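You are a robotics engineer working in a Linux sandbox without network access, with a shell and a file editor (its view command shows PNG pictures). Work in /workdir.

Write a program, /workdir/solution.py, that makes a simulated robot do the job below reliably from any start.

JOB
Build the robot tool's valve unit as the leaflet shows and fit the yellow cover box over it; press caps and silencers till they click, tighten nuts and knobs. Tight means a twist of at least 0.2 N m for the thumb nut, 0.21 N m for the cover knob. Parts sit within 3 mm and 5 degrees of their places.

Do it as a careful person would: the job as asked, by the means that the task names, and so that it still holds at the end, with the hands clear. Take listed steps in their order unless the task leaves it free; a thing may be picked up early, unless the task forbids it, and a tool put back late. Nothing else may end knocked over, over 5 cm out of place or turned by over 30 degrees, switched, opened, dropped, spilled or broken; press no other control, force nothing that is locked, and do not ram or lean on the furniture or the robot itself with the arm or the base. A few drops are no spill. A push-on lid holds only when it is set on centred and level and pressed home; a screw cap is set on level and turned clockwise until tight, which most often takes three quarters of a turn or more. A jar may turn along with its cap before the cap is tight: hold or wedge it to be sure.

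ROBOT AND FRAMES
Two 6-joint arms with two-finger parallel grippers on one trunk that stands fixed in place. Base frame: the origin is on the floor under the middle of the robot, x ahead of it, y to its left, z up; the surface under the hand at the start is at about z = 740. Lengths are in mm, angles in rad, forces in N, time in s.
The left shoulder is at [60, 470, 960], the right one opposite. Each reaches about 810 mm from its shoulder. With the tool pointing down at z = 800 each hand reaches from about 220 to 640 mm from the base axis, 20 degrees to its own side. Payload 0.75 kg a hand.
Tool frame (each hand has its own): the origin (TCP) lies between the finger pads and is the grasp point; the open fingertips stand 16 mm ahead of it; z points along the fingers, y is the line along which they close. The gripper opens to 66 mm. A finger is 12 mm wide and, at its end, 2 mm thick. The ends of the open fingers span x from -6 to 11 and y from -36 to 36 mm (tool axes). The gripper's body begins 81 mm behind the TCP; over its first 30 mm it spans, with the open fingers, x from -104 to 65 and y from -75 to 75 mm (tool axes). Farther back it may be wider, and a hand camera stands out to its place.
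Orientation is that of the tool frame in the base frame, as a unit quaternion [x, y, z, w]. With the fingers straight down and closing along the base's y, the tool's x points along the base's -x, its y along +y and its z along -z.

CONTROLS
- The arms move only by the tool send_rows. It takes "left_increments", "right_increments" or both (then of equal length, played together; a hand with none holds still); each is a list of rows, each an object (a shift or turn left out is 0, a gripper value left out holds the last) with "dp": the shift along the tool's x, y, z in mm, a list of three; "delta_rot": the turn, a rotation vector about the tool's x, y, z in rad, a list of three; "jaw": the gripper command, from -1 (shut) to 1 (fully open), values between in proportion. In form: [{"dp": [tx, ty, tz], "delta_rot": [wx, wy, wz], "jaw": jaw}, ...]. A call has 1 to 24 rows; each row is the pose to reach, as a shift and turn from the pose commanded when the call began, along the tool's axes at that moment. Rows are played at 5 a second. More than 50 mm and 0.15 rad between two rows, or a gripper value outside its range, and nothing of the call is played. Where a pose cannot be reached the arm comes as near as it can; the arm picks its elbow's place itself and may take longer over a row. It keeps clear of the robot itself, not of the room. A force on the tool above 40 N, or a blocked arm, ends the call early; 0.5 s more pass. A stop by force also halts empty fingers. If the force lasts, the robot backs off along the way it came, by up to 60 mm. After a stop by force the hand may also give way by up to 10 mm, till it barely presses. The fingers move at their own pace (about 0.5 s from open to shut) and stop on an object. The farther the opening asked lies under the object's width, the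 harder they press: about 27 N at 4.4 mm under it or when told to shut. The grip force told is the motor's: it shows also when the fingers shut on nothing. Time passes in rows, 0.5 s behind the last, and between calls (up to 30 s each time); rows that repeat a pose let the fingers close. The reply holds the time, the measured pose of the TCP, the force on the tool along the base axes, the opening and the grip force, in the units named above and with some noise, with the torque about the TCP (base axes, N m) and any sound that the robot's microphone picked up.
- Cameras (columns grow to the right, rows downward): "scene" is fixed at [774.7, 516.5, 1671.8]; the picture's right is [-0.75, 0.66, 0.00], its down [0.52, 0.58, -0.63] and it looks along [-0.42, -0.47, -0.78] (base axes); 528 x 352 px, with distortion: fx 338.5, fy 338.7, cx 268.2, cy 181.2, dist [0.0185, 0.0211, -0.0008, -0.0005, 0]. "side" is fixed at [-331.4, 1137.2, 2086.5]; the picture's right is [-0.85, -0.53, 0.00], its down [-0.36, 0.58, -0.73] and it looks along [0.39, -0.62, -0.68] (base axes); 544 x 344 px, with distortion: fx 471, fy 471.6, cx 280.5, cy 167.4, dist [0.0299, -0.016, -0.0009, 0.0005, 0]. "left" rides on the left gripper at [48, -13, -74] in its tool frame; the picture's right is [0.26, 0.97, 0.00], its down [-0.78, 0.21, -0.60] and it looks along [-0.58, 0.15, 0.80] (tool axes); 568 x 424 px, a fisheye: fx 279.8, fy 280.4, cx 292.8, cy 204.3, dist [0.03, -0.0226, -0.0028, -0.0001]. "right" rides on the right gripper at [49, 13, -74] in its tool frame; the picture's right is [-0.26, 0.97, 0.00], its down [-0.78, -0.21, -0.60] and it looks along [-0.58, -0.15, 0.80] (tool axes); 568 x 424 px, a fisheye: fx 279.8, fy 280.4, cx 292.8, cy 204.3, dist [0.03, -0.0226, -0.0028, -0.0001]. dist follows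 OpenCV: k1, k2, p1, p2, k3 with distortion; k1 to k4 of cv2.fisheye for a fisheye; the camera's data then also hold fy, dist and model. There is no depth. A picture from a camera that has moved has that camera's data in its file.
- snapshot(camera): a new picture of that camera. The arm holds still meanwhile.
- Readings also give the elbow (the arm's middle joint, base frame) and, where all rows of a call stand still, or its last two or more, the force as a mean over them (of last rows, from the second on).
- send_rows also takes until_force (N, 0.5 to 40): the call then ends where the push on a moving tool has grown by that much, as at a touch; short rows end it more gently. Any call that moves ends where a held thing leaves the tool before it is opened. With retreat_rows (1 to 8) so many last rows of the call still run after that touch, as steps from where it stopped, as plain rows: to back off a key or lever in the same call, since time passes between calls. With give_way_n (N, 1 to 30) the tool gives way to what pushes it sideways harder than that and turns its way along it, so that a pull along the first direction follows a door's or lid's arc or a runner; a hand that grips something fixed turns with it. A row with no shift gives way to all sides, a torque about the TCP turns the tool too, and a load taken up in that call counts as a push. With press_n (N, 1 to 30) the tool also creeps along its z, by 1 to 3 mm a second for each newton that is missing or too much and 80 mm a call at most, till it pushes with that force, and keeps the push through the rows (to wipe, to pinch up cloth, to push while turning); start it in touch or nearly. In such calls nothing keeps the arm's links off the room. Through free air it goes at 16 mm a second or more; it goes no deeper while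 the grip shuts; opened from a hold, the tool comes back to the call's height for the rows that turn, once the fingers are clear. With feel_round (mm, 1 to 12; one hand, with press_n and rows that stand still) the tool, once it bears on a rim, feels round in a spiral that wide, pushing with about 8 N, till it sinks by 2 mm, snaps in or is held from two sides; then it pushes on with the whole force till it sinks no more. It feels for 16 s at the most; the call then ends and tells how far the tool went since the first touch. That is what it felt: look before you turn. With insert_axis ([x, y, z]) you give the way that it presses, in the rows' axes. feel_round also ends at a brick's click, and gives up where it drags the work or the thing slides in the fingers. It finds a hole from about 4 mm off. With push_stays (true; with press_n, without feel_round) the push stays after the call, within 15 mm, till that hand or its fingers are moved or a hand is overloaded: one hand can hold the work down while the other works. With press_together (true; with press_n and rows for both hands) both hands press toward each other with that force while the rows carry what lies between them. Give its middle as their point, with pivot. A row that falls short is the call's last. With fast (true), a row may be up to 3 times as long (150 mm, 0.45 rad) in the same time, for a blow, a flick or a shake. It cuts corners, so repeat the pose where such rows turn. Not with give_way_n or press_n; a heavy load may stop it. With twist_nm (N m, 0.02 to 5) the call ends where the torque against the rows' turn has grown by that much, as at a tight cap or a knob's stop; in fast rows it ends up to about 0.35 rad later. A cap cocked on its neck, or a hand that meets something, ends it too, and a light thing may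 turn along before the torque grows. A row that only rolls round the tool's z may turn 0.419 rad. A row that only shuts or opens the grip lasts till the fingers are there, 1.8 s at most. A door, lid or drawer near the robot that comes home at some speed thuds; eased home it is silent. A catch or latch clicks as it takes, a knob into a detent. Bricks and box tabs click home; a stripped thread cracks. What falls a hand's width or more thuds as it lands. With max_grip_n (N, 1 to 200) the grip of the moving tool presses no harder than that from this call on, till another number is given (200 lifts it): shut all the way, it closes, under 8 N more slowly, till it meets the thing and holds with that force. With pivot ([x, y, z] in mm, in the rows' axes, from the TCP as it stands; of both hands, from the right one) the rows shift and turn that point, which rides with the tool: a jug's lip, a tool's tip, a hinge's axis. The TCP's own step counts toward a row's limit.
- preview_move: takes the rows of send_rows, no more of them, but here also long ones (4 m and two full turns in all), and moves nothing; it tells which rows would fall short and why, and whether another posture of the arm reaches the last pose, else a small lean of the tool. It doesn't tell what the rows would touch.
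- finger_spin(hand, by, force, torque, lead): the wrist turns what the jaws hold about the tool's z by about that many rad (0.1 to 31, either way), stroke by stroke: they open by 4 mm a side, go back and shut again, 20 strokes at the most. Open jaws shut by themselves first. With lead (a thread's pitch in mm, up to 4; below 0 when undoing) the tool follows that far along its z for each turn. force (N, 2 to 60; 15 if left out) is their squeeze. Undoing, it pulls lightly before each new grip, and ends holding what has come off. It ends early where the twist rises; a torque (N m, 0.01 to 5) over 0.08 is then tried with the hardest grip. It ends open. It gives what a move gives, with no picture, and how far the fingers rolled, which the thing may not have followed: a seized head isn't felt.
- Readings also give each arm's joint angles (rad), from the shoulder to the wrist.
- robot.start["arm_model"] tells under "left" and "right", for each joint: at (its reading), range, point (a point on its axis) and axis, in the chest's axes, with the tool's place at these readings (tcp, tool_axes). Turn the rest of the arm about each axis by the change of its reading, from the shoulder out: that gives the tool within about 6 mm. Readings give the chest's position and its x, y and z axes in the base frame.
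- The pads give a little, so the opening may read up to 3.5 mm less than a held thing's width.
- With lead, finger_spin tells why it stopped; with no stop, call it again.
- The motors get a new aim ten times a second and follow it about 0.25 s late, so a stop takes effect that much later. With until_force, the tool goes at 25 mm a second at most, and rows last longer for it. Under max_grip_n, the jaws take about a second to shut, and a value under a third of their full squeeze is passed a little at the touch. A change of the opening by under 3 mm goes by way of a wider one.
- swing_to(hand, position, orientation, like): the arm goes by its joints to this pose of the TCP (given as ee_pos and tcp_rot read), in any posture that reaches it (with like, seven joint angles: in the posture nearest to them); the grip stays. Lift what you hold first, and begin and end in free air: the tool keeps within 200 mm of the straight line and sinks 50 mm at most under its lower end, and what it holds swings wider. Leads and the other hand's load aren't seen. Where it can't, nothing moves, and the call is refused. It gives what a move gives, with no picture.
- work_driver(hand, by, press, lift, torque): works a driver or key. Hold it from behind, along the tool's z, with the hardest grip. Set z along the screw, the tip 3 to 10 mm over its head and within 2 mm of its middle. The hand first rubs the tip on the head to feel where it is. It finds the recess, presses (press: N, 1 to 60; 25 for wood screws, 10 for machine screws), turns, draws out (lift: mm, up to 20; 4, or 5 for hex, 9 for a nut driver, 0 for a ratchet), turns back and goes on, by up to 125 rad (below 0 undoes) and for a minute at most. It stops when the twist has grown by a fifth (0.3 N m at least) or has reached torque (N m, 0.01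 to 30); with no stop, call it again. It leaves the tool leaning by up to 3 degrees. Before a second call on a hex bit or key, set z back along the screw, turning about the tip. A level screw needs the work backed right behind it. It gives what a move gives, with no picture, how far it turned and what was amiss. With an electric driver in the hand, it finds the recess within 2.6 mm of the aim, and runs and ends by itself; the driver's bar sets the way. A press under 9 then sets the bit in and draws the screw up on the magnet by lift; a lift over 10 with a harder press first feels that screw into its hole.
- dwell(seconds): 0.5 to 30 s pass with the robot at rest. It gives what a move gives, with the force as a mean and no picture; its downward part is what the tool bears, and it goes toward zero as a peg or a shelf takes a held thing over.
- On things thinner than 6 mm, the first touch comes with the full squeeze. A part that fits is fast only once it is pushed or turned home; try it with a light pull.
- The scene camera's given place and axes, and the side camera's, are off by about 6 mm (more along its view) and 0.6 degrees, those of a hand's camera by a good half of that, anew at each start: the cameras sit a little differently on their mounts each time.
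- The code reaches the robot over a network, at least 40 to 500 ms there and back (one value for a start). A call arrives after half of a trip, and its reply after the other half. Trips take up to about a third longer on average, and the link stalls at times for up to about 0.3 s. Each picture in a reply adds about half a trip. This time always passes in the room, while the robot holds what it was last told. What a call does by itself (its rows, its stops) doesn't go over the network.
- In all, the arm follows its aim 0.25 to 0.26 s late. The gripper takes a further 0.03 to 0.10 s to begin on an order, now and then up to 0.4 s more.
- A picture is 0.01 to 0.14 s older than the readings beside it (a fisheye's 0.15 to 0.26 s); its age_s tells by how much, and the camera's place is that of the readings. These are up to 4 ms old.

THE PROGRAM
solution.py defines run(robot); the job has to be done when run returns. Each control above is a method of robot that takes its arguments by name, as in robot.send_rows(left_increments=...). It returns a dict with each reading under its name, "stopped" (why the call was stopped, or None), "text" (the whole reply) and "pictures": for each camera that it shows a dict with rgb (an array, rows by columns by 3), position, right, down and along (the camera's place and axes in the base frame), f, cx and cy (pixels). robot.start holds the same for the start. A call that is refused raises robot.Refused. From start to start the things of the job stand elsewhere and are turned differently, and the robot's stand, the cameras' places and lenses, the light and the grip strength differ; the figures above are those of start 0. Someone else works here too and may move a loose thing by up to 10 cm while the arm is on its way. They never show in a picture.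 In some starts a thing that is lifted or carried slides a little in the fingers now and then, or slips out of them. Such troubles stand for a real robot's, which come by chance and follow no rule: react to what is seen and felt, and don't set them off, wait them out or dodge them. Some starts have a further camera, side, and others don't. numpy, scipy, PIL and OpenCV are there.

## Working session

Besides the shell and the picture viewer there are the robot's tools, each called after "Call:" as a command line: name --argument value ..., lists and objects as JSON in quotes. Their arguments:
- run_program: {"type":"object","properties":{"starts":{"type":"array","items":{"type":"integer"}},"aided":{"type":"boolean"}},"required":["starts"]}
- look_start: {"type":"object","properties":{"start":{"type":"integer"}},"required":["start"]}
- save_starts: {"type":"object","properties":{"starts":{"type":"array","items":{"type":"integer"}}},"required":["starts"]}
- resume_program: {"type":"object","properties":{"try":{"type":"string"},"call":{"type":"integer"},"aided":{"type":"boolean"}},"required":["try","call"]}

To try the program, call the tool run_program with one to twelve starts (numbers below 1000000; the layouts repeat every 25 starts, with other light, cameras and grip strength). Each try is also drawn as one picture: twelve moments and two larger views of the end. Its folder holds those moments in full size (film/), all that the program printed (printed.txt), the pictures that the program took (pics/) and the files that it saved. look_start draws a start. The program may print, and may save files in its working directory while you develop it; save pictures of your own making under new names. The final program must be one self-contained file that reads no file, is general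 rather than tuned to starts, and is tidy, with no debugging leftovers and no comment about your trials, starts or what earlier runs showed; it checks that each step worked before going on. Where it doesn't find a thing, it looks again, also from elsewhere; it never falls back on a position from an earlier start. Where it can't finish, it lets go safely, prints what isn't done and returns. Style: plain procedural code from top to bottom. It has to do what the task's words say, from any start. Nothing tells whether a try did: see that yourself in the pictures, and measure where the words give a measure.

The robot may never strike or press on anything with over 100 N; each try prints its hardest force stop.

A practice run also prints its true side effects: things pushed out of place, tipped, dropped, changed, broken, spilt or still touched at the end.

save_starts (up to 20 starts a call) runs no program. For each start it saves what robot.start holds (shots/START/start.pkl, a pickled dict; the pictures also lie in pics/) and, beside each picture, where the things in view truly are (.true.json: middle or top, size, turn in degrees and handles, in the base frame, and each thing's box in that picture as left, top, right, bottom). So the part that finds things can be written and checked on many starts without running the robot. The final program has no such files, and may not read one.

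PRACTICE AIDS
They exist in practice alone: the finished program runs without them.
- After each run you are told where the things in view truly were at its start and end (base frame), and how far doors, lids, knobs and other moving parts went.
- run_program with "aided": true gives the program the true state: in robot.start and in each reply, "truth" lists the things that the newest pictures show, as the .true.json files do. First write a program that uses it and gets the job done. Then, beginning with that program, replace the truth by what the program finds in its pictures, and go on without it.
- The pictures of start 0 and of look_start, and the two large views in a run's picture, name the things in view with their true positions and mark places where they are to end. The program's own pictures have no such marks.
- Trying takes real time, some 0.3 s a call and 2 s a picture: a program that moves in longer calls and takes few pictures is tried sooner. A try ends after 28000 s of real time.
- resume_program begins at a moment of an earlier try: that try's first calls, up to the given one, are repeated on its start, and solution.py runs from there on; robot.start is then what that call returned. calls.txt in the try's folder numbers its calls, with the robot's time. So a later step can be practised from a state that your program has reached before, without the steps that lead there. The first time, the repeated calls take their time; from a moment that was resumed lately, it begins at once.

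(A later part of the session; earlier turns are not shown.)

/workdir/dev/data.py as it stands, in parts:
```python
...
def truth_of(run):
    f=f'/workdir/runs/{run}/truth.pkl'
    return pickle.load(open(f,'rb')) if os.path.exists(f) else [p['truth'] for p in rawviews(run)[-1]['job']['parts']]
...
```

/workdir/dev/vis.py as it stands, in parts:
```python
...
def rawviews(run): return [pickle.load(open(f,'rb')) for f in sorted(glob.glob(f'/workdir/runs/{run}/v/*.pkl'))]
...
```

```bash
cd /workdir; cat src/g_survey.py src/h_handle.py src/z_dev.py; cat dev/vis_head.py dev/vis.py dev/data.py dev/sheet.py dev/sol_exp1.py; ls dev runs shots | head -150
```

```text
# ------------------------------------------------------------------ finding the fixture

FIXTURE_CENTRE = pose((0, 0, 45))


def guess_fixture(picture):
    """The fixture's rough place from the blue patch in a fixed camera's picture, or None."""
    view = dict(pose=camera_pose(picture), model=picture["model"], dist=picture["dist"],
                focal=np.array([picture["f"], picture["fy"]]), centre=np.array([picture["cx"], picture["cy"]]))
    grid = np.moveaxis(np.mgrid[200:700:4, -450:450:4, 760:761], 0, -1)[:, :, 0].astype(float)
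    colours = cv2.remap(picture["rgb"], project(view, grid).astype(np.float32), None, cv2.INTER_LINEAR).astype(float)
    blue = (colours[..., 2] > 1.25 * colours[..., 0]) & (colours[..., 2] > 1.1 * colours[..., 1]) & (colours[..., 2] > 40)
    cover = cv2.blur(blue.astype(np.float32), (51, 67), borderType=cv2.BORDER_CONSTANT)
    return grid[cover > 0.97 * cover.max()].mean(0) if cover.max() > 0.15 else None


def fit_roughly(view, model, frame, around, centre, prior, reach):
    """Like fit, for a model that may lie many pixels off."""
    shift, _ = best_shift(view, model, frame, around, reach)
    pixel = project(view, carry(frame, centre))
    aimed = turned(frame, np.cross(rays(view, pixel), rays(view, pixel + shift)), view["pose"][:3, 3])
    return fit(view, model, aimed, around, prior, (12, 7, 3.5, 2), frame)


def sight_fingers(job, view):
    """Learns how the camera sits on the hand from the fingers' outlines."""
    arm = job[view["hand"]]
    model, tool = own_fingers(job, view)
    centre = pose(carry(inverse(tool), view["pose"][:3, 3]))
    prior = leeway(tool @ centre, 4.0, 0.5 * DEG)
    best = dict(share=0.0)
    for start in itertools.product((0, -3, 3), (0,), (0, -3, 3)):
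        found = fit_roughly(view, model, tool @ pose(start), [], (0, 0, -15), prior, 24)
        best = max(best, found, key=lambda each: each["share"])
        if best["share"] > 0.75:
            break
    say("fingers", best["share"], best["count"], gaps(inverse(tool @ centre) @ best["pose"] @ centre))  # DEV
    if best["share"] > 0.6:
        arm["finger_sights"].append(sighting(best, view, centre, (0.5, 0.15 * DEG)))


def sight_fixture(job, view):
    """Adds the fixture, as this picture shows it, to the calibration; returns whether it was found."""
    arm = job[view["hand"]]
    found = fit_roughly(view, FIXTURE, job["fixture"], [own_fingers(job, view)], (0, 0, 30),
                        leeway(job["fixture"] @ FIXTURE_CENTRE, 25, 4 * DEG), 21 if arm["sights"] else 54)
    say("fixture", found["share"], found["count"], gaps(inverse(job["fixture"] @ FIXTURE_CENTRE) @ found["pose"] @ FIXTURE_CENTRE) / [1, 1, 1, DEG, DEG, DEG])  # DEV
    if found["share"] < 0.55 or found["count"] < 200:
        return False
    arm["sights"].append(sighting(found, view, FIXTURE_CENTRE, (0.25, 0.05 * DEG)))
    calibrate(job)
    return True


def aimed_at(arm, target, distance, yaw, tilt, slant=0.3):
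    """The tool pose that shows a point at a distance, slant rad from the tool's z, in the clear above the fingers."""
    turn = tool_pose((0, 0, 0), yaw, tilt)
    eye = arm["mount"][:3, 3]
    way = Z * np.cos(slant) - unit(eye * (1, 1, 0)) * np.sin(slant)
    return shifted(turn, target - carry(turn, eye + distance * way))


def bearing(arm, point):
    """The direction from the shoulder to a point."""
    out = point - SHOULDER[arm["hand"]]
    return np.arctan2(out[1], out[0])


def calibration_tour(job, arm):
    """Looks at the fixture from several sides, since only that shows the offsets of the joints."""
    side = 1 if arm["hand"] == "left" else -1
    for yaw, tilt, distance in ((0, -8, 370), (20, 0, 320), (90, -5, 290), (100, 20, 300), (20, 30, 320), (-60, 15, 290)):
        middle = carry(job["fixture"], (0, 0, 40))
        goal = aimed_at(arm, middle, distance, bearing(arm, middle) + side * yaw * DEG, tilt * DEG, 0.27)
        if travel(job, arm, within_reach(arm, goal)):
            view = look(job, arm)
            if len(arm["finger_sights"]) < 2:
                sight_fingers(job, view)
            sight_fixture(job, view)

# ------------------------------------------------------------------ taking a part and setting it down

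def held_view(job, view, part):
    """Measures anew how the part sits in the hand; returns the share of its edges that were found."""
    arm, kind = job[view["hand"]], part["kind"]
    model, tool = own_fingers(job, view)
    expected = tool @ part["in_hand"]
    prior = leeway(tool @ pose(PAD), (3, 1.0, 2), np.array([1.5, 5, 1.5]) * DEG)
    found = fit_roughly(view, kind["model"], expected, [(model, tool)] + scene_of(job, part), kind["middle"], prior, 15)
    say("held", kind["name"], "%.2f" % found["share"], found["count"], gaps(inverse(prior["frame"]) @ found["pose"] @ inverse(expected) @ prior["frame"]) / [1, 1, 1, DEG, DEG, DEG], np.sqrt(np.diag(found["doubt"])) / [1, 1, 1, DEG, DEG, DEG])  # DEV
    trace_fit(view, kind["model"], found["pose"], [(model, tool)])  # DEV
    if found["share"] > 0.4:
        part["in_hand"] = inverse(tool) @ found["pose"]
    return found["share"]


def fixture_seen(job, view, part):
    """The fixture's pose as this very picture shows it."""
    model, tool = own_fingers(job, view)
    around = [(model, tool)] + scene_of(job, part)[1:] + ([(part["kind"]["model"], tool @ part["in_hand"])] if part else [])
    prior = leeway(pose(view["pose"][:3, 3]), 3.0, 0.5 * DEG)
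    found = fit_roughly(view, FIXTURE, job["fixture"], around, (0, 0, DECK), prior, 12)
    say("fixture", "%.2f" % found["share"], found["count"], gaps(inverse(prior["frame"]) @ found["pose"] @ inverse(job["fixture"]) @ prior["frame"]) / [1, 1, 1, DEG, DEG, DEG], np.sqrt(np.diag(found["doubt"])) / [1, 1, 1, DEG, DEG, DEG])  # DEV
    trace_fit(view, FIXTURE, found["pose"], around)  # DEV
    return found["pose"] if found["share"] > 0.45 and found["count"] > 60 else job["fixture"]


def lower(job, arm, goal, pace=8.0, **options):
    """Straight down, after first getting right above the goal."""
    above = shifted(goal, Z * (tool_of(arm)[2, 3] - goal[2, 3]))
    return play(job, arm, straight(above, goal, pace), **options)


def rise(job, arm, height):
    now = tool_of(arm)
    return play(job, arm, straight(now, shifted(now, Z * height), 12))


def set_fingers(job, arm, opening, rows=1):
    """Opens or shuts the fingers with the arm at rest."""
    arm["opening"] = opening
    reply = note(job, job["robot"].send_rows(**{arm["hand"] + "_increments": [dict(jaw=2 * opening / OPEN - 1)] * rows}))
    trace_call(job, arm, tool_of(arm), reply, dict(fingers=opening))  # DEV
    return reply


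def press(job, arm, force, rows=6, **options):
    """Pushes straight down with a force."""
    down = -tool_of(arm)[2, :3]
    reply = note(job, job["robot"].send_rows(**{arm["hand"] + "_increments": [dict(dp=[0, 0, 0])] * rows},
                                             press_n=force, insert_axis=down.tolist(), **options))
    trace_call(job, arm, tool_of(arm), reply, dict(options, press=force))  # DEV
    return reply


def pick(job, move):
    arm, part = move["arm"], move["part"]
    kind = part["kind"]
    tool = part["pose"] @ move["take"]
    if not travel(job, arm, shifted(tool, Z * rise_for(kind, part["pose"], tool)), OPEN):
        return False
    view = look(job, arm)
    around = [own_fingers(job, view)] + scene_of(job, part)
    prior = leeway(pose(carry(part["pose"], kind["middle"])), (8, 8, 0.8), np.array([0.5, 0.5, 0.1 if kind["round"] else 4]) * DEG)
    found = fit_roughly(view, kind["model"], part["pose"], around, kind["middle"], prior, 30)
    say("part", kind["name"], "%.2f" % found["share"], found["count"], found["pose"][:3, 3] - part["pose"][:3, 3])  # DEV
    trace_fit(view, kind["model"], found["pose"], around)  # DEV
    part["pose"] = found["pose"]
    tool = part["pose"] @ move["take"]
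    above = shifted(tool, Z * (rise_for(kind, part["pose"], tool) - 12))
    play(job, arm, straight(tool_of(arm), above, 12), move["opening"])
    settle(job, arm, above, 1.5, 3)
    lower(job, arm, tool)
    settle(job, arm, tool, 1.2, 3)
    set_fingers(job, arm, 0)
    part["in_hand"] = inverse(tool_of(arm)) @ part["pose"]
    part["in_hand"] = shifted(part["in_hand"], -Y * carry(part["in_hand"] @ move["take"], PAD)[1])
    arm["held"] = part
    rise(job, arm, 40)
    held_view(job, look(job, arm), part)
    return True


def put(job, move):
    arm, part = move["arm"], move["part"]
    kind = part["kind"]
    seat = move["give"] @ inverse(move["take"])
    entry = kind["entry"] if move["final"] else 0
    travel(job, arm, shifted(seat @ inverse(part["in_hand"]), Z * (entry + 20)))
    for height in (entry + 6, entry + 3):
        above = shifted(seat @ inverse(part["in_hand"]), Z * height)
        play(job, arm, straight(tool_of(arm), above, 8))
        settle(job, arm, above, 0.6, 3)
        if height > entry + 4:
            view = look(job, arm)
            held_view(job, view, part)
            if move["final"]:
                seat = fixture_seen(job, view, part) @ inverse(job["fixture"]) @ seat
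    goal = seat @ inverse(part["in_hand"])
    lower(job, arm, shifted(goal, -Z), 3.5)
    if move["final"]:
        press(job, arm, 15 if kind["fixing"] == "click" else 6)
        say("   left", (tool_of(arm)[:3, 3] - goal[:3, 3]).round(1))  # DEV
        if tool_of(arm)[2, 3] - goal[2, 3] > 2.5 and kind["fixing"] != "screw":
            look(job, arm)
            press(job, arm, 15 if kind["fixing"] == "click" else 8, feel_round=4)
            say("   left", (tool_of(arm)[:3, 3] - goal[:3, 3]).round(1))  # DEV
        view = look(job, arm)
        held_view(job, view, part)
        say("   seen", gaps(inverse(fixture_seen(job, view, part) @ inverse(job["fixture"]) @ move["give"] @ inverse(move["take"])) @ own_fingers(job, view)[1] @ part["in_hand"]) / [1, 1, 1, DEG, DEG, DEG])  # DEV
        if kind["fixing"] == "screw":
            for _ in range(2):
                reply = note(job, job["robot"].finger_spin(hand=arm["hand"], by=31, force=15, torque=0.3, lead=1.5))
                trace_call(job, arm, goal, reply, "spin")  # DEV
    set_fingers(job, arm, move["release"])
    part.update(pose=move["give"] @ inverse(move["take"]), placed=move["final"])
    arm["held"] = None
    rise(job, arm, rise_for(kind, part["pose"], goal))
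    look(job, arm)
import os,pickle,time,sys
LOG=[]; _log=None
def say(*a):
    global _log
    if _log is None: _log=open('trace.txt','w'); np.set_printoptions(precision=2,suppress=True,linewidth=200)
    print(*a,file=_log,flush=True)
def extra(r):
    keys=('time_s','left_','right_','chest','left joints','right joints')
    return ' | '.join(l for l in r['text'].split('\n') if l.strip() and not l.startswith(keys))
def trace_call(job,arm,goal,reply,options):
    job['calls']=job.get('calls',0)+1; h=arm['hand']; T=tool_of(arm)
    say('  #%d t=%.0f %s'%(job['calls'],reply['time_s'],h[0]),T[:3,3].round(1),'off',(T[:3,3]-goal[:3,3]).round(1),'%.1f deg'%(length(turn_of(inverse(goal)@T))/DEG),'F',np.round(reply[h+'_contact_force']),'w',reply[h+'_width'],'g',reply[h+'_finger_force'],options or '',reply['stopped'] or '',extra(reply))
def trace_picture(job,arm,picture,view):
    job['calls']=job.get('calls',0)+1; n=job['npic']=job.get('npic',-1)+1; view['n']=n
    os.makedirs('v',exist_ok=True)
    keep={k:v for k,v in job.items() if k not in('robot','views','heights')}
    pickle.dump(dict(picture=picture,joints=view['joints'],hand=arm['hand'],width=arm['width'],pose=view['pose'],job=strip(keep)),open('v/%03d.pkl'%n,'wb'))
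    say('  #%d picture %d %s'%(job['calls'],n,arm['hand']))
def strip(x):
    if isinstance(x,dict): return {k:(v['name'] if k=='kind' else [f for m,f in v] if k=='others' else strip(v)) for k,v in x.items() if k not in('model','edges','view','sights')}
    if isinstance(x,list): return [strip(v) for v in x]
    return x
def trace_fit(view,model,frame,around):
    if 'n' not in view: return
    if 'im' not in view: view['im']=np.clip(view['rgb'],0,255).astype(np.uint8)
    e=outline(view,model,frame,around,3.0)
    for u in np.round(project(view,carry(frame,e['points']))).astype(int): view['im'][u[1],u[0]]=(255,0,255)
    cv2.imwrite('v/%03d.png'%view['n'],view['im'][:,:,::-1])
NAMES={'air valve':VALVE,'exhaust silencer':SILENCER,'blanking block':BLOCK,'clamp bar':BAR,'thumb nut':NUT,'solenoid coil':COIL,'coil cap':CAP,'yellow cover':COVER,'cover knob':KNOB}
def truth_parts(th):
    out=[]
    for t in th:
        k=NAMES[t['name']]; F=pose((*t['centre'][:2],740),Z*(t['yaw']+90)*DEG)
        out.append(dict(kind=k,pose=F@(k['rests'][0] if t['tilt']<30 else k['rests'][-1]),placed=False,truth=t))
    return out
import sys,glob; sys.path.insert(0,'/workdir/dev')
for f in sorted(glob.glob('/workdir/src/[a-z]_*.py')): exec(compile(open(f).read(),f,'exec'))
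exec(open('/workdir/dev/vis_head.py').read())
from cam import load,tile,camR
import pickle,time
np.set_printoptions(precision=2,suppress=True,linewidth=170)
def draw(view,model,frame,around=[],im=None,col=(255,0,255),k=2):
    if im is None: im=cv2.resize(np.clip(view['rgb'],0,255).astype(np.uint8),None,fx=k,fy=k,interpolation=cv2.INTER_CUBIC)
    e=outline(view,model,frame,around,2.0)
    for p in project(view,carry(frame,e['points'])):
        u=np.round((p+.5)*k-.5).astype(int); im[max(u[1],0):u[1]+1+(k>2),max(u[0],0):u[0]+1+(k>2)]=col
    return im
def readpose(r,h): return pose(r[h+'_ee_pos'],Rotation.from_quat(r[h+'_tcp_rot']).as_matrix())
def fitdims(make,par,obs,free=None,iters=5,sig=3.0,reaches=(3,2),verbose=True):
    """obs: dict(view,frame,around,prior,expected,arg)"""
    par=dict(par); par0=dict(par); free=free or list(par)
    for it in range(iters):
        H=np.eye(len(free))/sig**2; g=np.array([(par[k]-par0[k])/sig**2 for k in free]); rms=[]
        cache={}
        for o in obs:
            a=o.get('arg')
            if a not in cache: cache[a]=(make(par,a),[make({**par,k:par[k]+.02},a) for k in free])
            m,ms=cache[a]
            o.setdefault('expected',o['frame'])
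            r=fit(o['view'],m,o['frame'],o.get('around',[]),o['prior'],reaches,o['expected'])
            o['frame']=r['pose']; o['r']=r
            if r['count']<8 or r['share']<.3: continue
            e=r['edges']; w=r['weight']*(2.5*.5)**2
            def miss(mm,fr):
                P=np.zeros((len(e['tags']),3))
                for i in np.unique(e['tags'][:,0]):
                    k=e['tags'][:,0]==i; j=e['tags'][k,1]; c=mm[i]['corners']; en=m[i]['ends'][j]
                    P[k]=c[en[:,0]]+m[i]['share'][j]*(c[en[:,1]]-c[en[:,0]])
                return ((project(o['view'],carry(fr,P))-r['target'])*e['normals']).sum(1)
            m0=miss(m,r['pose']); rms.append(np.sqrt((w*m0**2).sum()/w.sum()))
            Jp=np.array([(miss(x,r['pose'])-m0)/.02 for x in ms])
            ax=o['prior']['frame']; sp=o['prior']['spread']
            Jx=np.array([(miss(m,ax@pose(d[:3],d[3:])@inverse(ax)@r['pose'])-m0)/d.sum() for d in np.diag([.02]*3+[2e-4]*3)])
            st=inverse(ax)@r['pose']@inverse(o['expected'])@ax; st=np.r_[st[:3,3],turn_of(st)]
            Hx=(Jx*w)@Jx.T+np.diag(sp**-2.); C=(Jp*w)@Jx.T; gx=Jx@(w*m0)+st/sp**2
            H+=(Jp*w)@Jp.T-C@np.linalg.solve(Hx,C.T); g+=Jp@(w*m0)-C@np.linalg.solve(Hx,gx)
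        d=-np.linalg.solve(H,g)
        for k,x in zip(free,d): par[k]+=float(np.clip(x,-1.5,1.5))
        if verbose: print(it,len(rms),'rms %.2f'%np.mean(rms),'share %.2f'%np.mean([o['r']['share'] for o in obs]),'step %.2f'%abs(d).max())
    sd=np.sqrt(np.diag(np.linalg.inv(H)))
    print({k:round(par[k],2) for k in par}); print('sd',{k:round(float(s),2) for k,s in zip(free,sd)})
    return par
def startpic(s,h):
    d=pickle.load(open(f'/workdir/shots/{s}/start.pkl','rb')); c=d['pictures'][h]; c['read']=d; c['hand']=h; return c
def V(c,T=None,former=None): return make_view(c,pose(c['position'],camR(c)) if T is None else T,former)

def say(*a): 
    if VERB: print(*a)
VERB=False
def rawviews(run): return [pickle.load(open(f,'rb')) for f in sorted(glob.glob(f'/workdir/runs/{run}/v/*.pkl'))]
def mkview(job,d):
    arm=job[d['hand']]; v=make_view(d['picture'],tool_of(arm,d['joints'])@mount_of(arm),arm['table']); arm['table']=v['table']
    v.update(joints=d['joints'],hand=d['hand'],width=d['width']); return v
def freshjob(R):
    j=R[0]['job']; job=dict(fixture_guess=j['fixture_guess'],fixture=pose((*j['fixture_guess'][:2],740)))
    for h in HANDS: job[h]=dict(j[h],errors=np.zeros(17),sights=[],finger_sights=[],table=None)
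    return job
U=np.r_[[DEG]*6,1,1,1,[DEG]*3,1,1,1,DEG,DEG]
KINDS={k['name']:k for k in STEPS}
exec(open('/workdir/dev/vis.py').read())
RUNS=[f'008_start{s}' for s in(0,4,9,10,12,15,18,23)]+[f'009_start{s}' for s in(0,5,20)]
def calibrated(run,redo=False,first=None):
    f=f'/workdir/tmp/cal_{run}.pkl'
    if os.path.exists(f) and not redo: return pickle.load(open(f,'rb'))
    R=rawviews(run); job=freshjob(R)
    for h in HANDS:
        for k,d in enumerate([d for d in R if d['hand']==h][:first]):
            if d['job'][h].get('held'): continue
            v=mkview(job,d)
            if k in(0,1): sight_fingers(job,v)
            if k<6 or in_picture(v,project(v,job['fixture'][:3,3]),20): sight_fixture(job,v)
    for h in HANDS: job[h]['held']=None
    pickle.dump(job,open(f,'wb')); return job
def truth_of(run):
    f=f'/workdir/runs/{run}/truth.pkl'
    return pickle.load(open(f,'rb')) if os.path.exists(f) else [p['truth'] for p in rawviews(run)[-1]['job']['parts']]
if __name__=='__main__' and sys.argv[0].endswith('data.py'):
    for run in RUNS:
        job=calibrated(run,True); place=np.r_[job['fixture'][:2,3],turn_of(job['fixture'])[2]]
        print(run,place/[1,1,DEG])
        for h in HANDS: print('   ',job[h]['errors']/U,np.linalg.norm(misfits(job[h],place),axis=1).round(1))
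import sys,cv2,pickle,os,numpy as np
sys.path.insert(0,'/workdir/dev'); from cam import tile
run=sys.argv[1]; ims=[]; crop=os.environ.get('CROP')
for a in sys.argv[2:]:
    r=run
    if ':' in a: r,a=a.split(':')
    for n in (range(int(a.split('-')[0]),int(a.split('-')[1])+1) if '-' in a else [int(a)]):
        f=f'/workdir/runs/{r}/v/{n:03d}'
        if not os.path.exists(f+'.pkl'): continue
        im=cv2.imread(f+'.png')[:,:,::-1] if os.path.exists(f+'.png') and not os.environ.get('RAW') else pickle.load(open(f+'.pkl','rb'))['picture']['rgb']
        im=(255*(im/255.)**.75).astype(np.uint8)
        if crop: x0,y0,x1,y1=map(int,crop.split(',')); im=im[y0:y1,x0:x1]
        im=np.ascontiguousarray(im); cv2.putText(im,str(n),(4,16),0,.55,(255,255,0),2); ims.append(im)
n=int(os.environ.get('N',3)); tile(ims,n,'/workdir/tmp/a.png',float(os.environ.get('K',1)))
exec(open('/workdir/dev/vis_head.py').read())
def run(robot):
    s=int(os.getcwd().split('start')[-1])
    job=dict(robot=robot,**{h:new_arm(robot.start,h) for h in HANDS})
    g=guess_fixture(robot.start['pictures']['scene']); job['fixture_guess']=np.array([g[0],g[1],0]); job['fixture']=pose((g[0],g[1],TABLE_Z))
    job['parts']=truth_parts(robot.start['truth']); job['others']=[]
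    for h in HANDS: calibration_tour(job,job[h])
    job['others']=[(RACK,job['fixture']@pose((93.5,300,0))),(LEAFLET,job['fixture']@pose((245,-20,0)))]+[(BAR_REST,p['pose']) for p in job['parts'] if p['kind'] is BAR]
    for k in STEPS[:4]:
        for seat in k['seats']:
            c=[p for p in job['parts'] if p['kind'] is k and not p['placed']]
            if not c: continue
            for n in range(3):
                m=plan_move(job,c[0],seat); say('== plan',k['name'],m['arm']['hand'],m['cost'],m['final'],m['width'],'tilt',angle_between(m['give'][:3,2],-Z)/DEG)
                if not np.isfinite(m['cost']): break
                if pick(job,m): put(job,m)
                if m['final']: break
    for h in HANDS: travel(job,job[h],PARKED[h])
dev:
__pycache__
cam.py
data.py
lib.py
sheet.py
sol_exp1.py
t1.py
t10.py
t11.py
t12.py
t13.py
t14.py
t15.py
t16.py
t17.py
t18.py
t19.py
t2.py
t20.py
t21.py
t22.py
t23.py
t24.py
t25.py
t26.py
t27.py
t28.py
t29.py
t3.py
t30.py
t31.py
t32.py
t33.py
t34.py
t35.py
t36.py
t37.py
t38.py
t39.py
t4.py
t40.py
t41.py
t42.py
t43.py
t44.py
t45.py
t5.py
t6.py
t7.py
t8.py
t9.py
vis.py
vis_head.py

runs:
003_start4
004_start0
005_start0
006_start13
006_start17
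006_start3
006_start7
007_start1
007_start2
007_start5
007_start6
008_start0
008_start10
008_start12
008_start15
008_start18
008_start23
008_start4
008_start9
009_start0
009_start20
009_start5
010_start26
010_start27
010_start28
010_start29

shots:
0
1
10
11
12
13
14
15
16
17
18
19
2
20
21
22
23
24
3
4
5
6
7
8
9
```

View /workdir/start0/pics/000_scene.png

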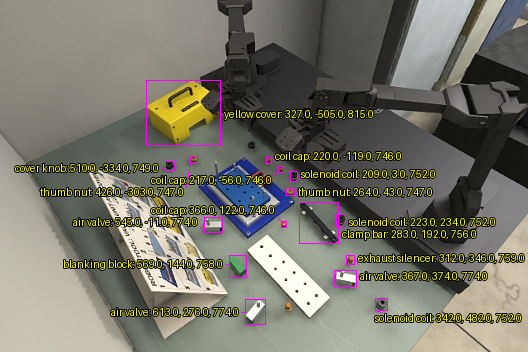

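```bash
cd /workdir; cat dev/cam.py | head -40; ls runs/008_start0/v | wc -l; ls runs/010_start26; python - <<'E'
exec(open('/workdir/dev/data.py').read())
R=rawviews('008_start0')
for i,d in enumerate(R): print(i,d['hand'],d['pose'][:3,3].round(), d['pose'][:3,2].round(2))
for t in truth_of('008_start0'): print(t)
E
RAW=1 N=3 K=0.9 python dev/sheet.py 008_start0 6-11
```

```text
import numpy as np, cv2
def camR(c): 
    R=np.array([c['right'],c['down'],c['along']]).T
    u,_,v=np.linalg.svd(R); return u@v
def proj_local(c,X):
    X=np.asarray(X,float); k=c['dist']
    if c['model']=='fisheye':
        r=np.hypot(X[...,0],X[...,1])+1e-12; t=np.arctan2(r,X[...,2]); t2=t*t
        s=t*(1+t2*(k[0]+t2*(k[1]+t2*(k[2]+t2*k[3]))))/r
        x,y=X[...,0]*s,X[...,1]*s
    else:
        a,b=X[...,0]/X[...,2],X[...,1]/X[...,2]; r2=a*a+b*b; g=1+r2*(k[0]+r2*(k[1]+r2*k[4]))
        x=a*g+2*k[2]*a*b+k[3]*(r2+2*a*a); y=b*g+k[2]*(r2+2*b*b)+2*k[3]*a*b
    return np.stack([x*c['f']+c['cx'],y*c['fy']+c['cy']],-1)
def proj(c,P,R=None,t=None):
    R=camR(c) if R is None else R; t=c['position'] if t is None else t
    return proj_local(c,(np.asarray(P,float)-t)@R)
def rays_local(c,uv):
    uv=np.asarray(uv,float); k=c['dist']
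    x=(uv[...,0]-c['cx'])/c['f']; y=(uv[...,1]-c['cy'])/c['fy']
    if c['model']=='fisheye':
        td=np.hypot(x,y)+1e-12; t=td.copy()
        for _ in range(12):
            t2=t*t; t=td/(1+t2*(k[0]+t2*(k[1]+t2*(k[2]+t2*k[3]))))
        s=np.sin(t)/td
        return np.stack([x*s,y*s,np.cos(t)],-1)
    a,b=x.copy(),y.copy()
    for _ in range(8):
        r2=a*a+b*b; g=1+r2*(k[0]+r2*(k[1]+r2*k[4]))
        a,b=(x-2*k[2]*a*b-k[3]*(r2+2*a*a))/g,(y-k[2]*(r2+2*b*b)-2*k[3]*a*b)/g
    v=np.stack([a,b,np.ones_like(a)],-1); return v/np.linalg.norm(v,axis=-1,keepdims=True)
def onplane(c,uv,z,R=None,t=None):
    R=camR(c) if R is None else R; t=c['position'] if t is None else t
    d=rays_local(c,uv)@R.T
    return t+d*((z-t[2])/d[...,2])[...,None]
def ortho(c,z=740,x=(150,850),y=(-650,700),res=1.,R=None,t=None):
    X,Y=np.meshgrid(np.arange(x[1],x[0],-res),np.arange(y[1],y[0],-res),indexing='ij')
    uv=proj(c,np.stack([X,Y,np.full_like(X,z)],-1),R,t).astype(np.float32)
    return cv2.remap(c['rgb'],uv[...,0],uv[...,1],cv2.INTER_CUBIC)
def tile(ims,n,path,scale=1):
33
calls.txt
film
film.png
pics
printed.txt
solution.py
trace.txt
0 left [ 263.   12. 1092.] [ 0.54 -0.24 -0.81]
1 left [ 327.  -46. 1036.] [ 0.31  0.38 -0.87]
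2 left [ 256.  -62. 1018.] [ 0.15  0.85 -0.51]
3 left [208.  46. 997.] [ 0.8  -0.46 -0.38]
4 left [ 434.   61. 1015.] [-0.26 -0.73 -0.63]
5 left [ 252.   90. 1151.] [ 0.33 -0.26 -0.91]
6 left [ 475.  147. 1075.] [ 0.63  0.15 -0.76]
7 left [ 487.  420. 1072.] [ 0.63  0.14 -0.76]
8 left [ 341.  488. 1080.] [ 0.58  0.15 -0.8 ]
9 left [ 339.  246. 1079.] [ 0.58  0.16 -0.8 ]
10 left [ 188.  115. 1076.] [ 0.58  0.16 -0.8 ]
11 left [ 185.  389. 1080.] [ 0.57  0.15 -0.81]
12 left [289. 444. 919.] [ 0.47  0.35 -0.81]
13 left [219. 341. 881.] [ 0.57  0.77 -0.28]
14 left [225. 225. 921.] [ 0.52 -0.28 -0.81]
15 left [128.  89. 883.] [ 0.76  0.59 -0.27]
16 left [308.  97. 908.] [ 0.53  0.25 -0.81]
17 left [191.  52. 877.] [ 0.86  0.42 -0.27]
18 right [ 284.  -81. 1088.] [ 0.56  0.17 -0.81]
19 right [ 371.  -19. 1046.] [ 0.27 -0.41 -0.87]
20 right [ 318.   47. 1024.] [ 0.04 -0.85 -0.52]
21 right [ 201. -146.  989.] [ 0.86  0.35 -0.37]
22 right [ 419. -194. 1010.] [-0.16  0.76 -0.63]
23 right [ 298. -114. 1153.] [ 0.36  0.22 -0.91]
24 right [ 460. -135. 1073.] [ 0.64 -0.16 -0.75]
25 right [ 465. -368. 1074.] [ 0.64 -0.16 -0.76]
26 right [ 183. -365. 1081.] [ 0.58 -0.15 -0.8 ]
27 right [ 185. -116. 1077.] [ 0.58 -0.17 -0.8 ]
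28 right [150. -42. 916.] [ 0.59 -0.11 -0.8 ]
29 right [  32. -107.  878.] [ 0.95  0.18 -0.27]
30 left [ 295.  204. 1097.] [ 0.16 -0.97  0.17]
31 left [ 298.  204. 1105.] [ 0.14 -0.97  0.18]
32 left [ 298.  203. 1105.] [ 0.16 -0.97  0.19]
{'name': 'air valve', 'centre': [545.0, -11.0, 774.0], 'size': [22.0, 54.0, 68.0], 'yaw': -130.0, 'tilt': 0, 'foot_top_z': [740.0, 808.0]}
{'name': 'solenoid coil', 'centre': [209.0, 3.0, 752.0], 'size': [26.0, 26.0, 24.0], 'yaw': 105.0, 'tilt': 0, 'foot_top_z': [740.0, 764.0]}
{'name': 'air valve', 'centre': [367.0, 374.0, 774.0], 'size': [22.0, 54.0, 68.0], 'yaw': -144.0, 'tilt': 0, 'foot_top_z': [740.0, 808.0]}
{'name': 'solenoid coil', 'centre': [223.0, 234.0, 752.0], 'size': [26.0, 26.0, 24.0], 'yaw': -164.0, 'tilt': 0, 'foot_top_z': [740.0, 764.0]}
{'name': 'air valve', 'centre': [613.0, 276.0, 774.0], 'size': [22.0, 54.0, 68.0], 'yaw': 99.0, 'tilt': 0, 'foot_top_z': [740.0, 808.0]}
{'name': 'solenoid coil', 'centre': [342.0, 482.0, 752.0], 'size': [26.0, 26.0, 24.0], 'yaw': -179.0, 'tilt': 0, 'foot_top_z': [740.0, 764.0]}
{'name': 'blanking block', 'centre': [569.0, 144.0, 758.0], 'size': [22.0, 54.0, 36.0], 'yaw': 178.0, 'tilt': 0, 'foot_top_z': [740.0, 776.0]}
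{'name': 'clamp bar', 'centre': [283.0, 192.0, 756.0], 'size': [172.0, 18.0, 8.0], 'yaw': -97.0, 'tilt': 0, 'foot_top_z': [752.0, 760.0]}
{'name': 'yellow cover', 'centre': [327.0, -505.0, 815.0], 'size': [230.0, 150.0, 150.0], 'yaw': -174.0, 'tilt': 0, 'foot_top_z': [740.0, 890.0], 'handles': [[327.0, -505.0, 882.0]]}
{'name': 'coil cap', 'centre': [366.0, 122.0, 746.0], 'size': [18.0, 18.0, 12.0], 'yaw': 164.0, 'tilt': 0, 'foot_top_z': [740.0, 752.0]}
{'name': 'coil cap', 'centre': [220.0, -119.0, 746.0], 'size': [18.0, 18.0, 12.0], 'yaw': -138.0, 'tilt': 0, 'foot_top_z': [740.0, 752.0]}
{'name': 'coil cap', 'centre': [217.0, -56.0, 746.0], 'size': [18.0, 18.0, 12.0], 'yaw': -119.0, 'tilt': 0, 'foot_top_z': [740.0, 752.0]}
{'name': 'thumb nut', 'centre': [264.0, 43.0, 747.0], 'size': [26.0, 26.0, 15.0], 'yaw': 176.0, 'tilt': 0, 'foot_top_z': [740.0, 755.0]}
{'name': 'exhaust silencer', 'centre': [312.0, 346.0, 759.0], 'size': [18.0, 18.0, 37.0], 'yaw': 125.0, 'tilt': 0, 'foot_top_z': [740.0, 777.0]}
{'name': 'cover knob', 'centre': [510.0, -334.0, 749.0], 'size': [30.0, 30.0, 18.0], 'yaw': 81.0, 'tilt': 0, 'foot_top_z': [740.0, 758.0]}
{'name': 'thumb nut', 'centre': [426.0, -303.0, 747.0], 'size': [26.0, 26.0, 15.0], 'yaw': -157.0, 'tilt': 0, 'foot_top_z': [740.0, 755.0]}
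```

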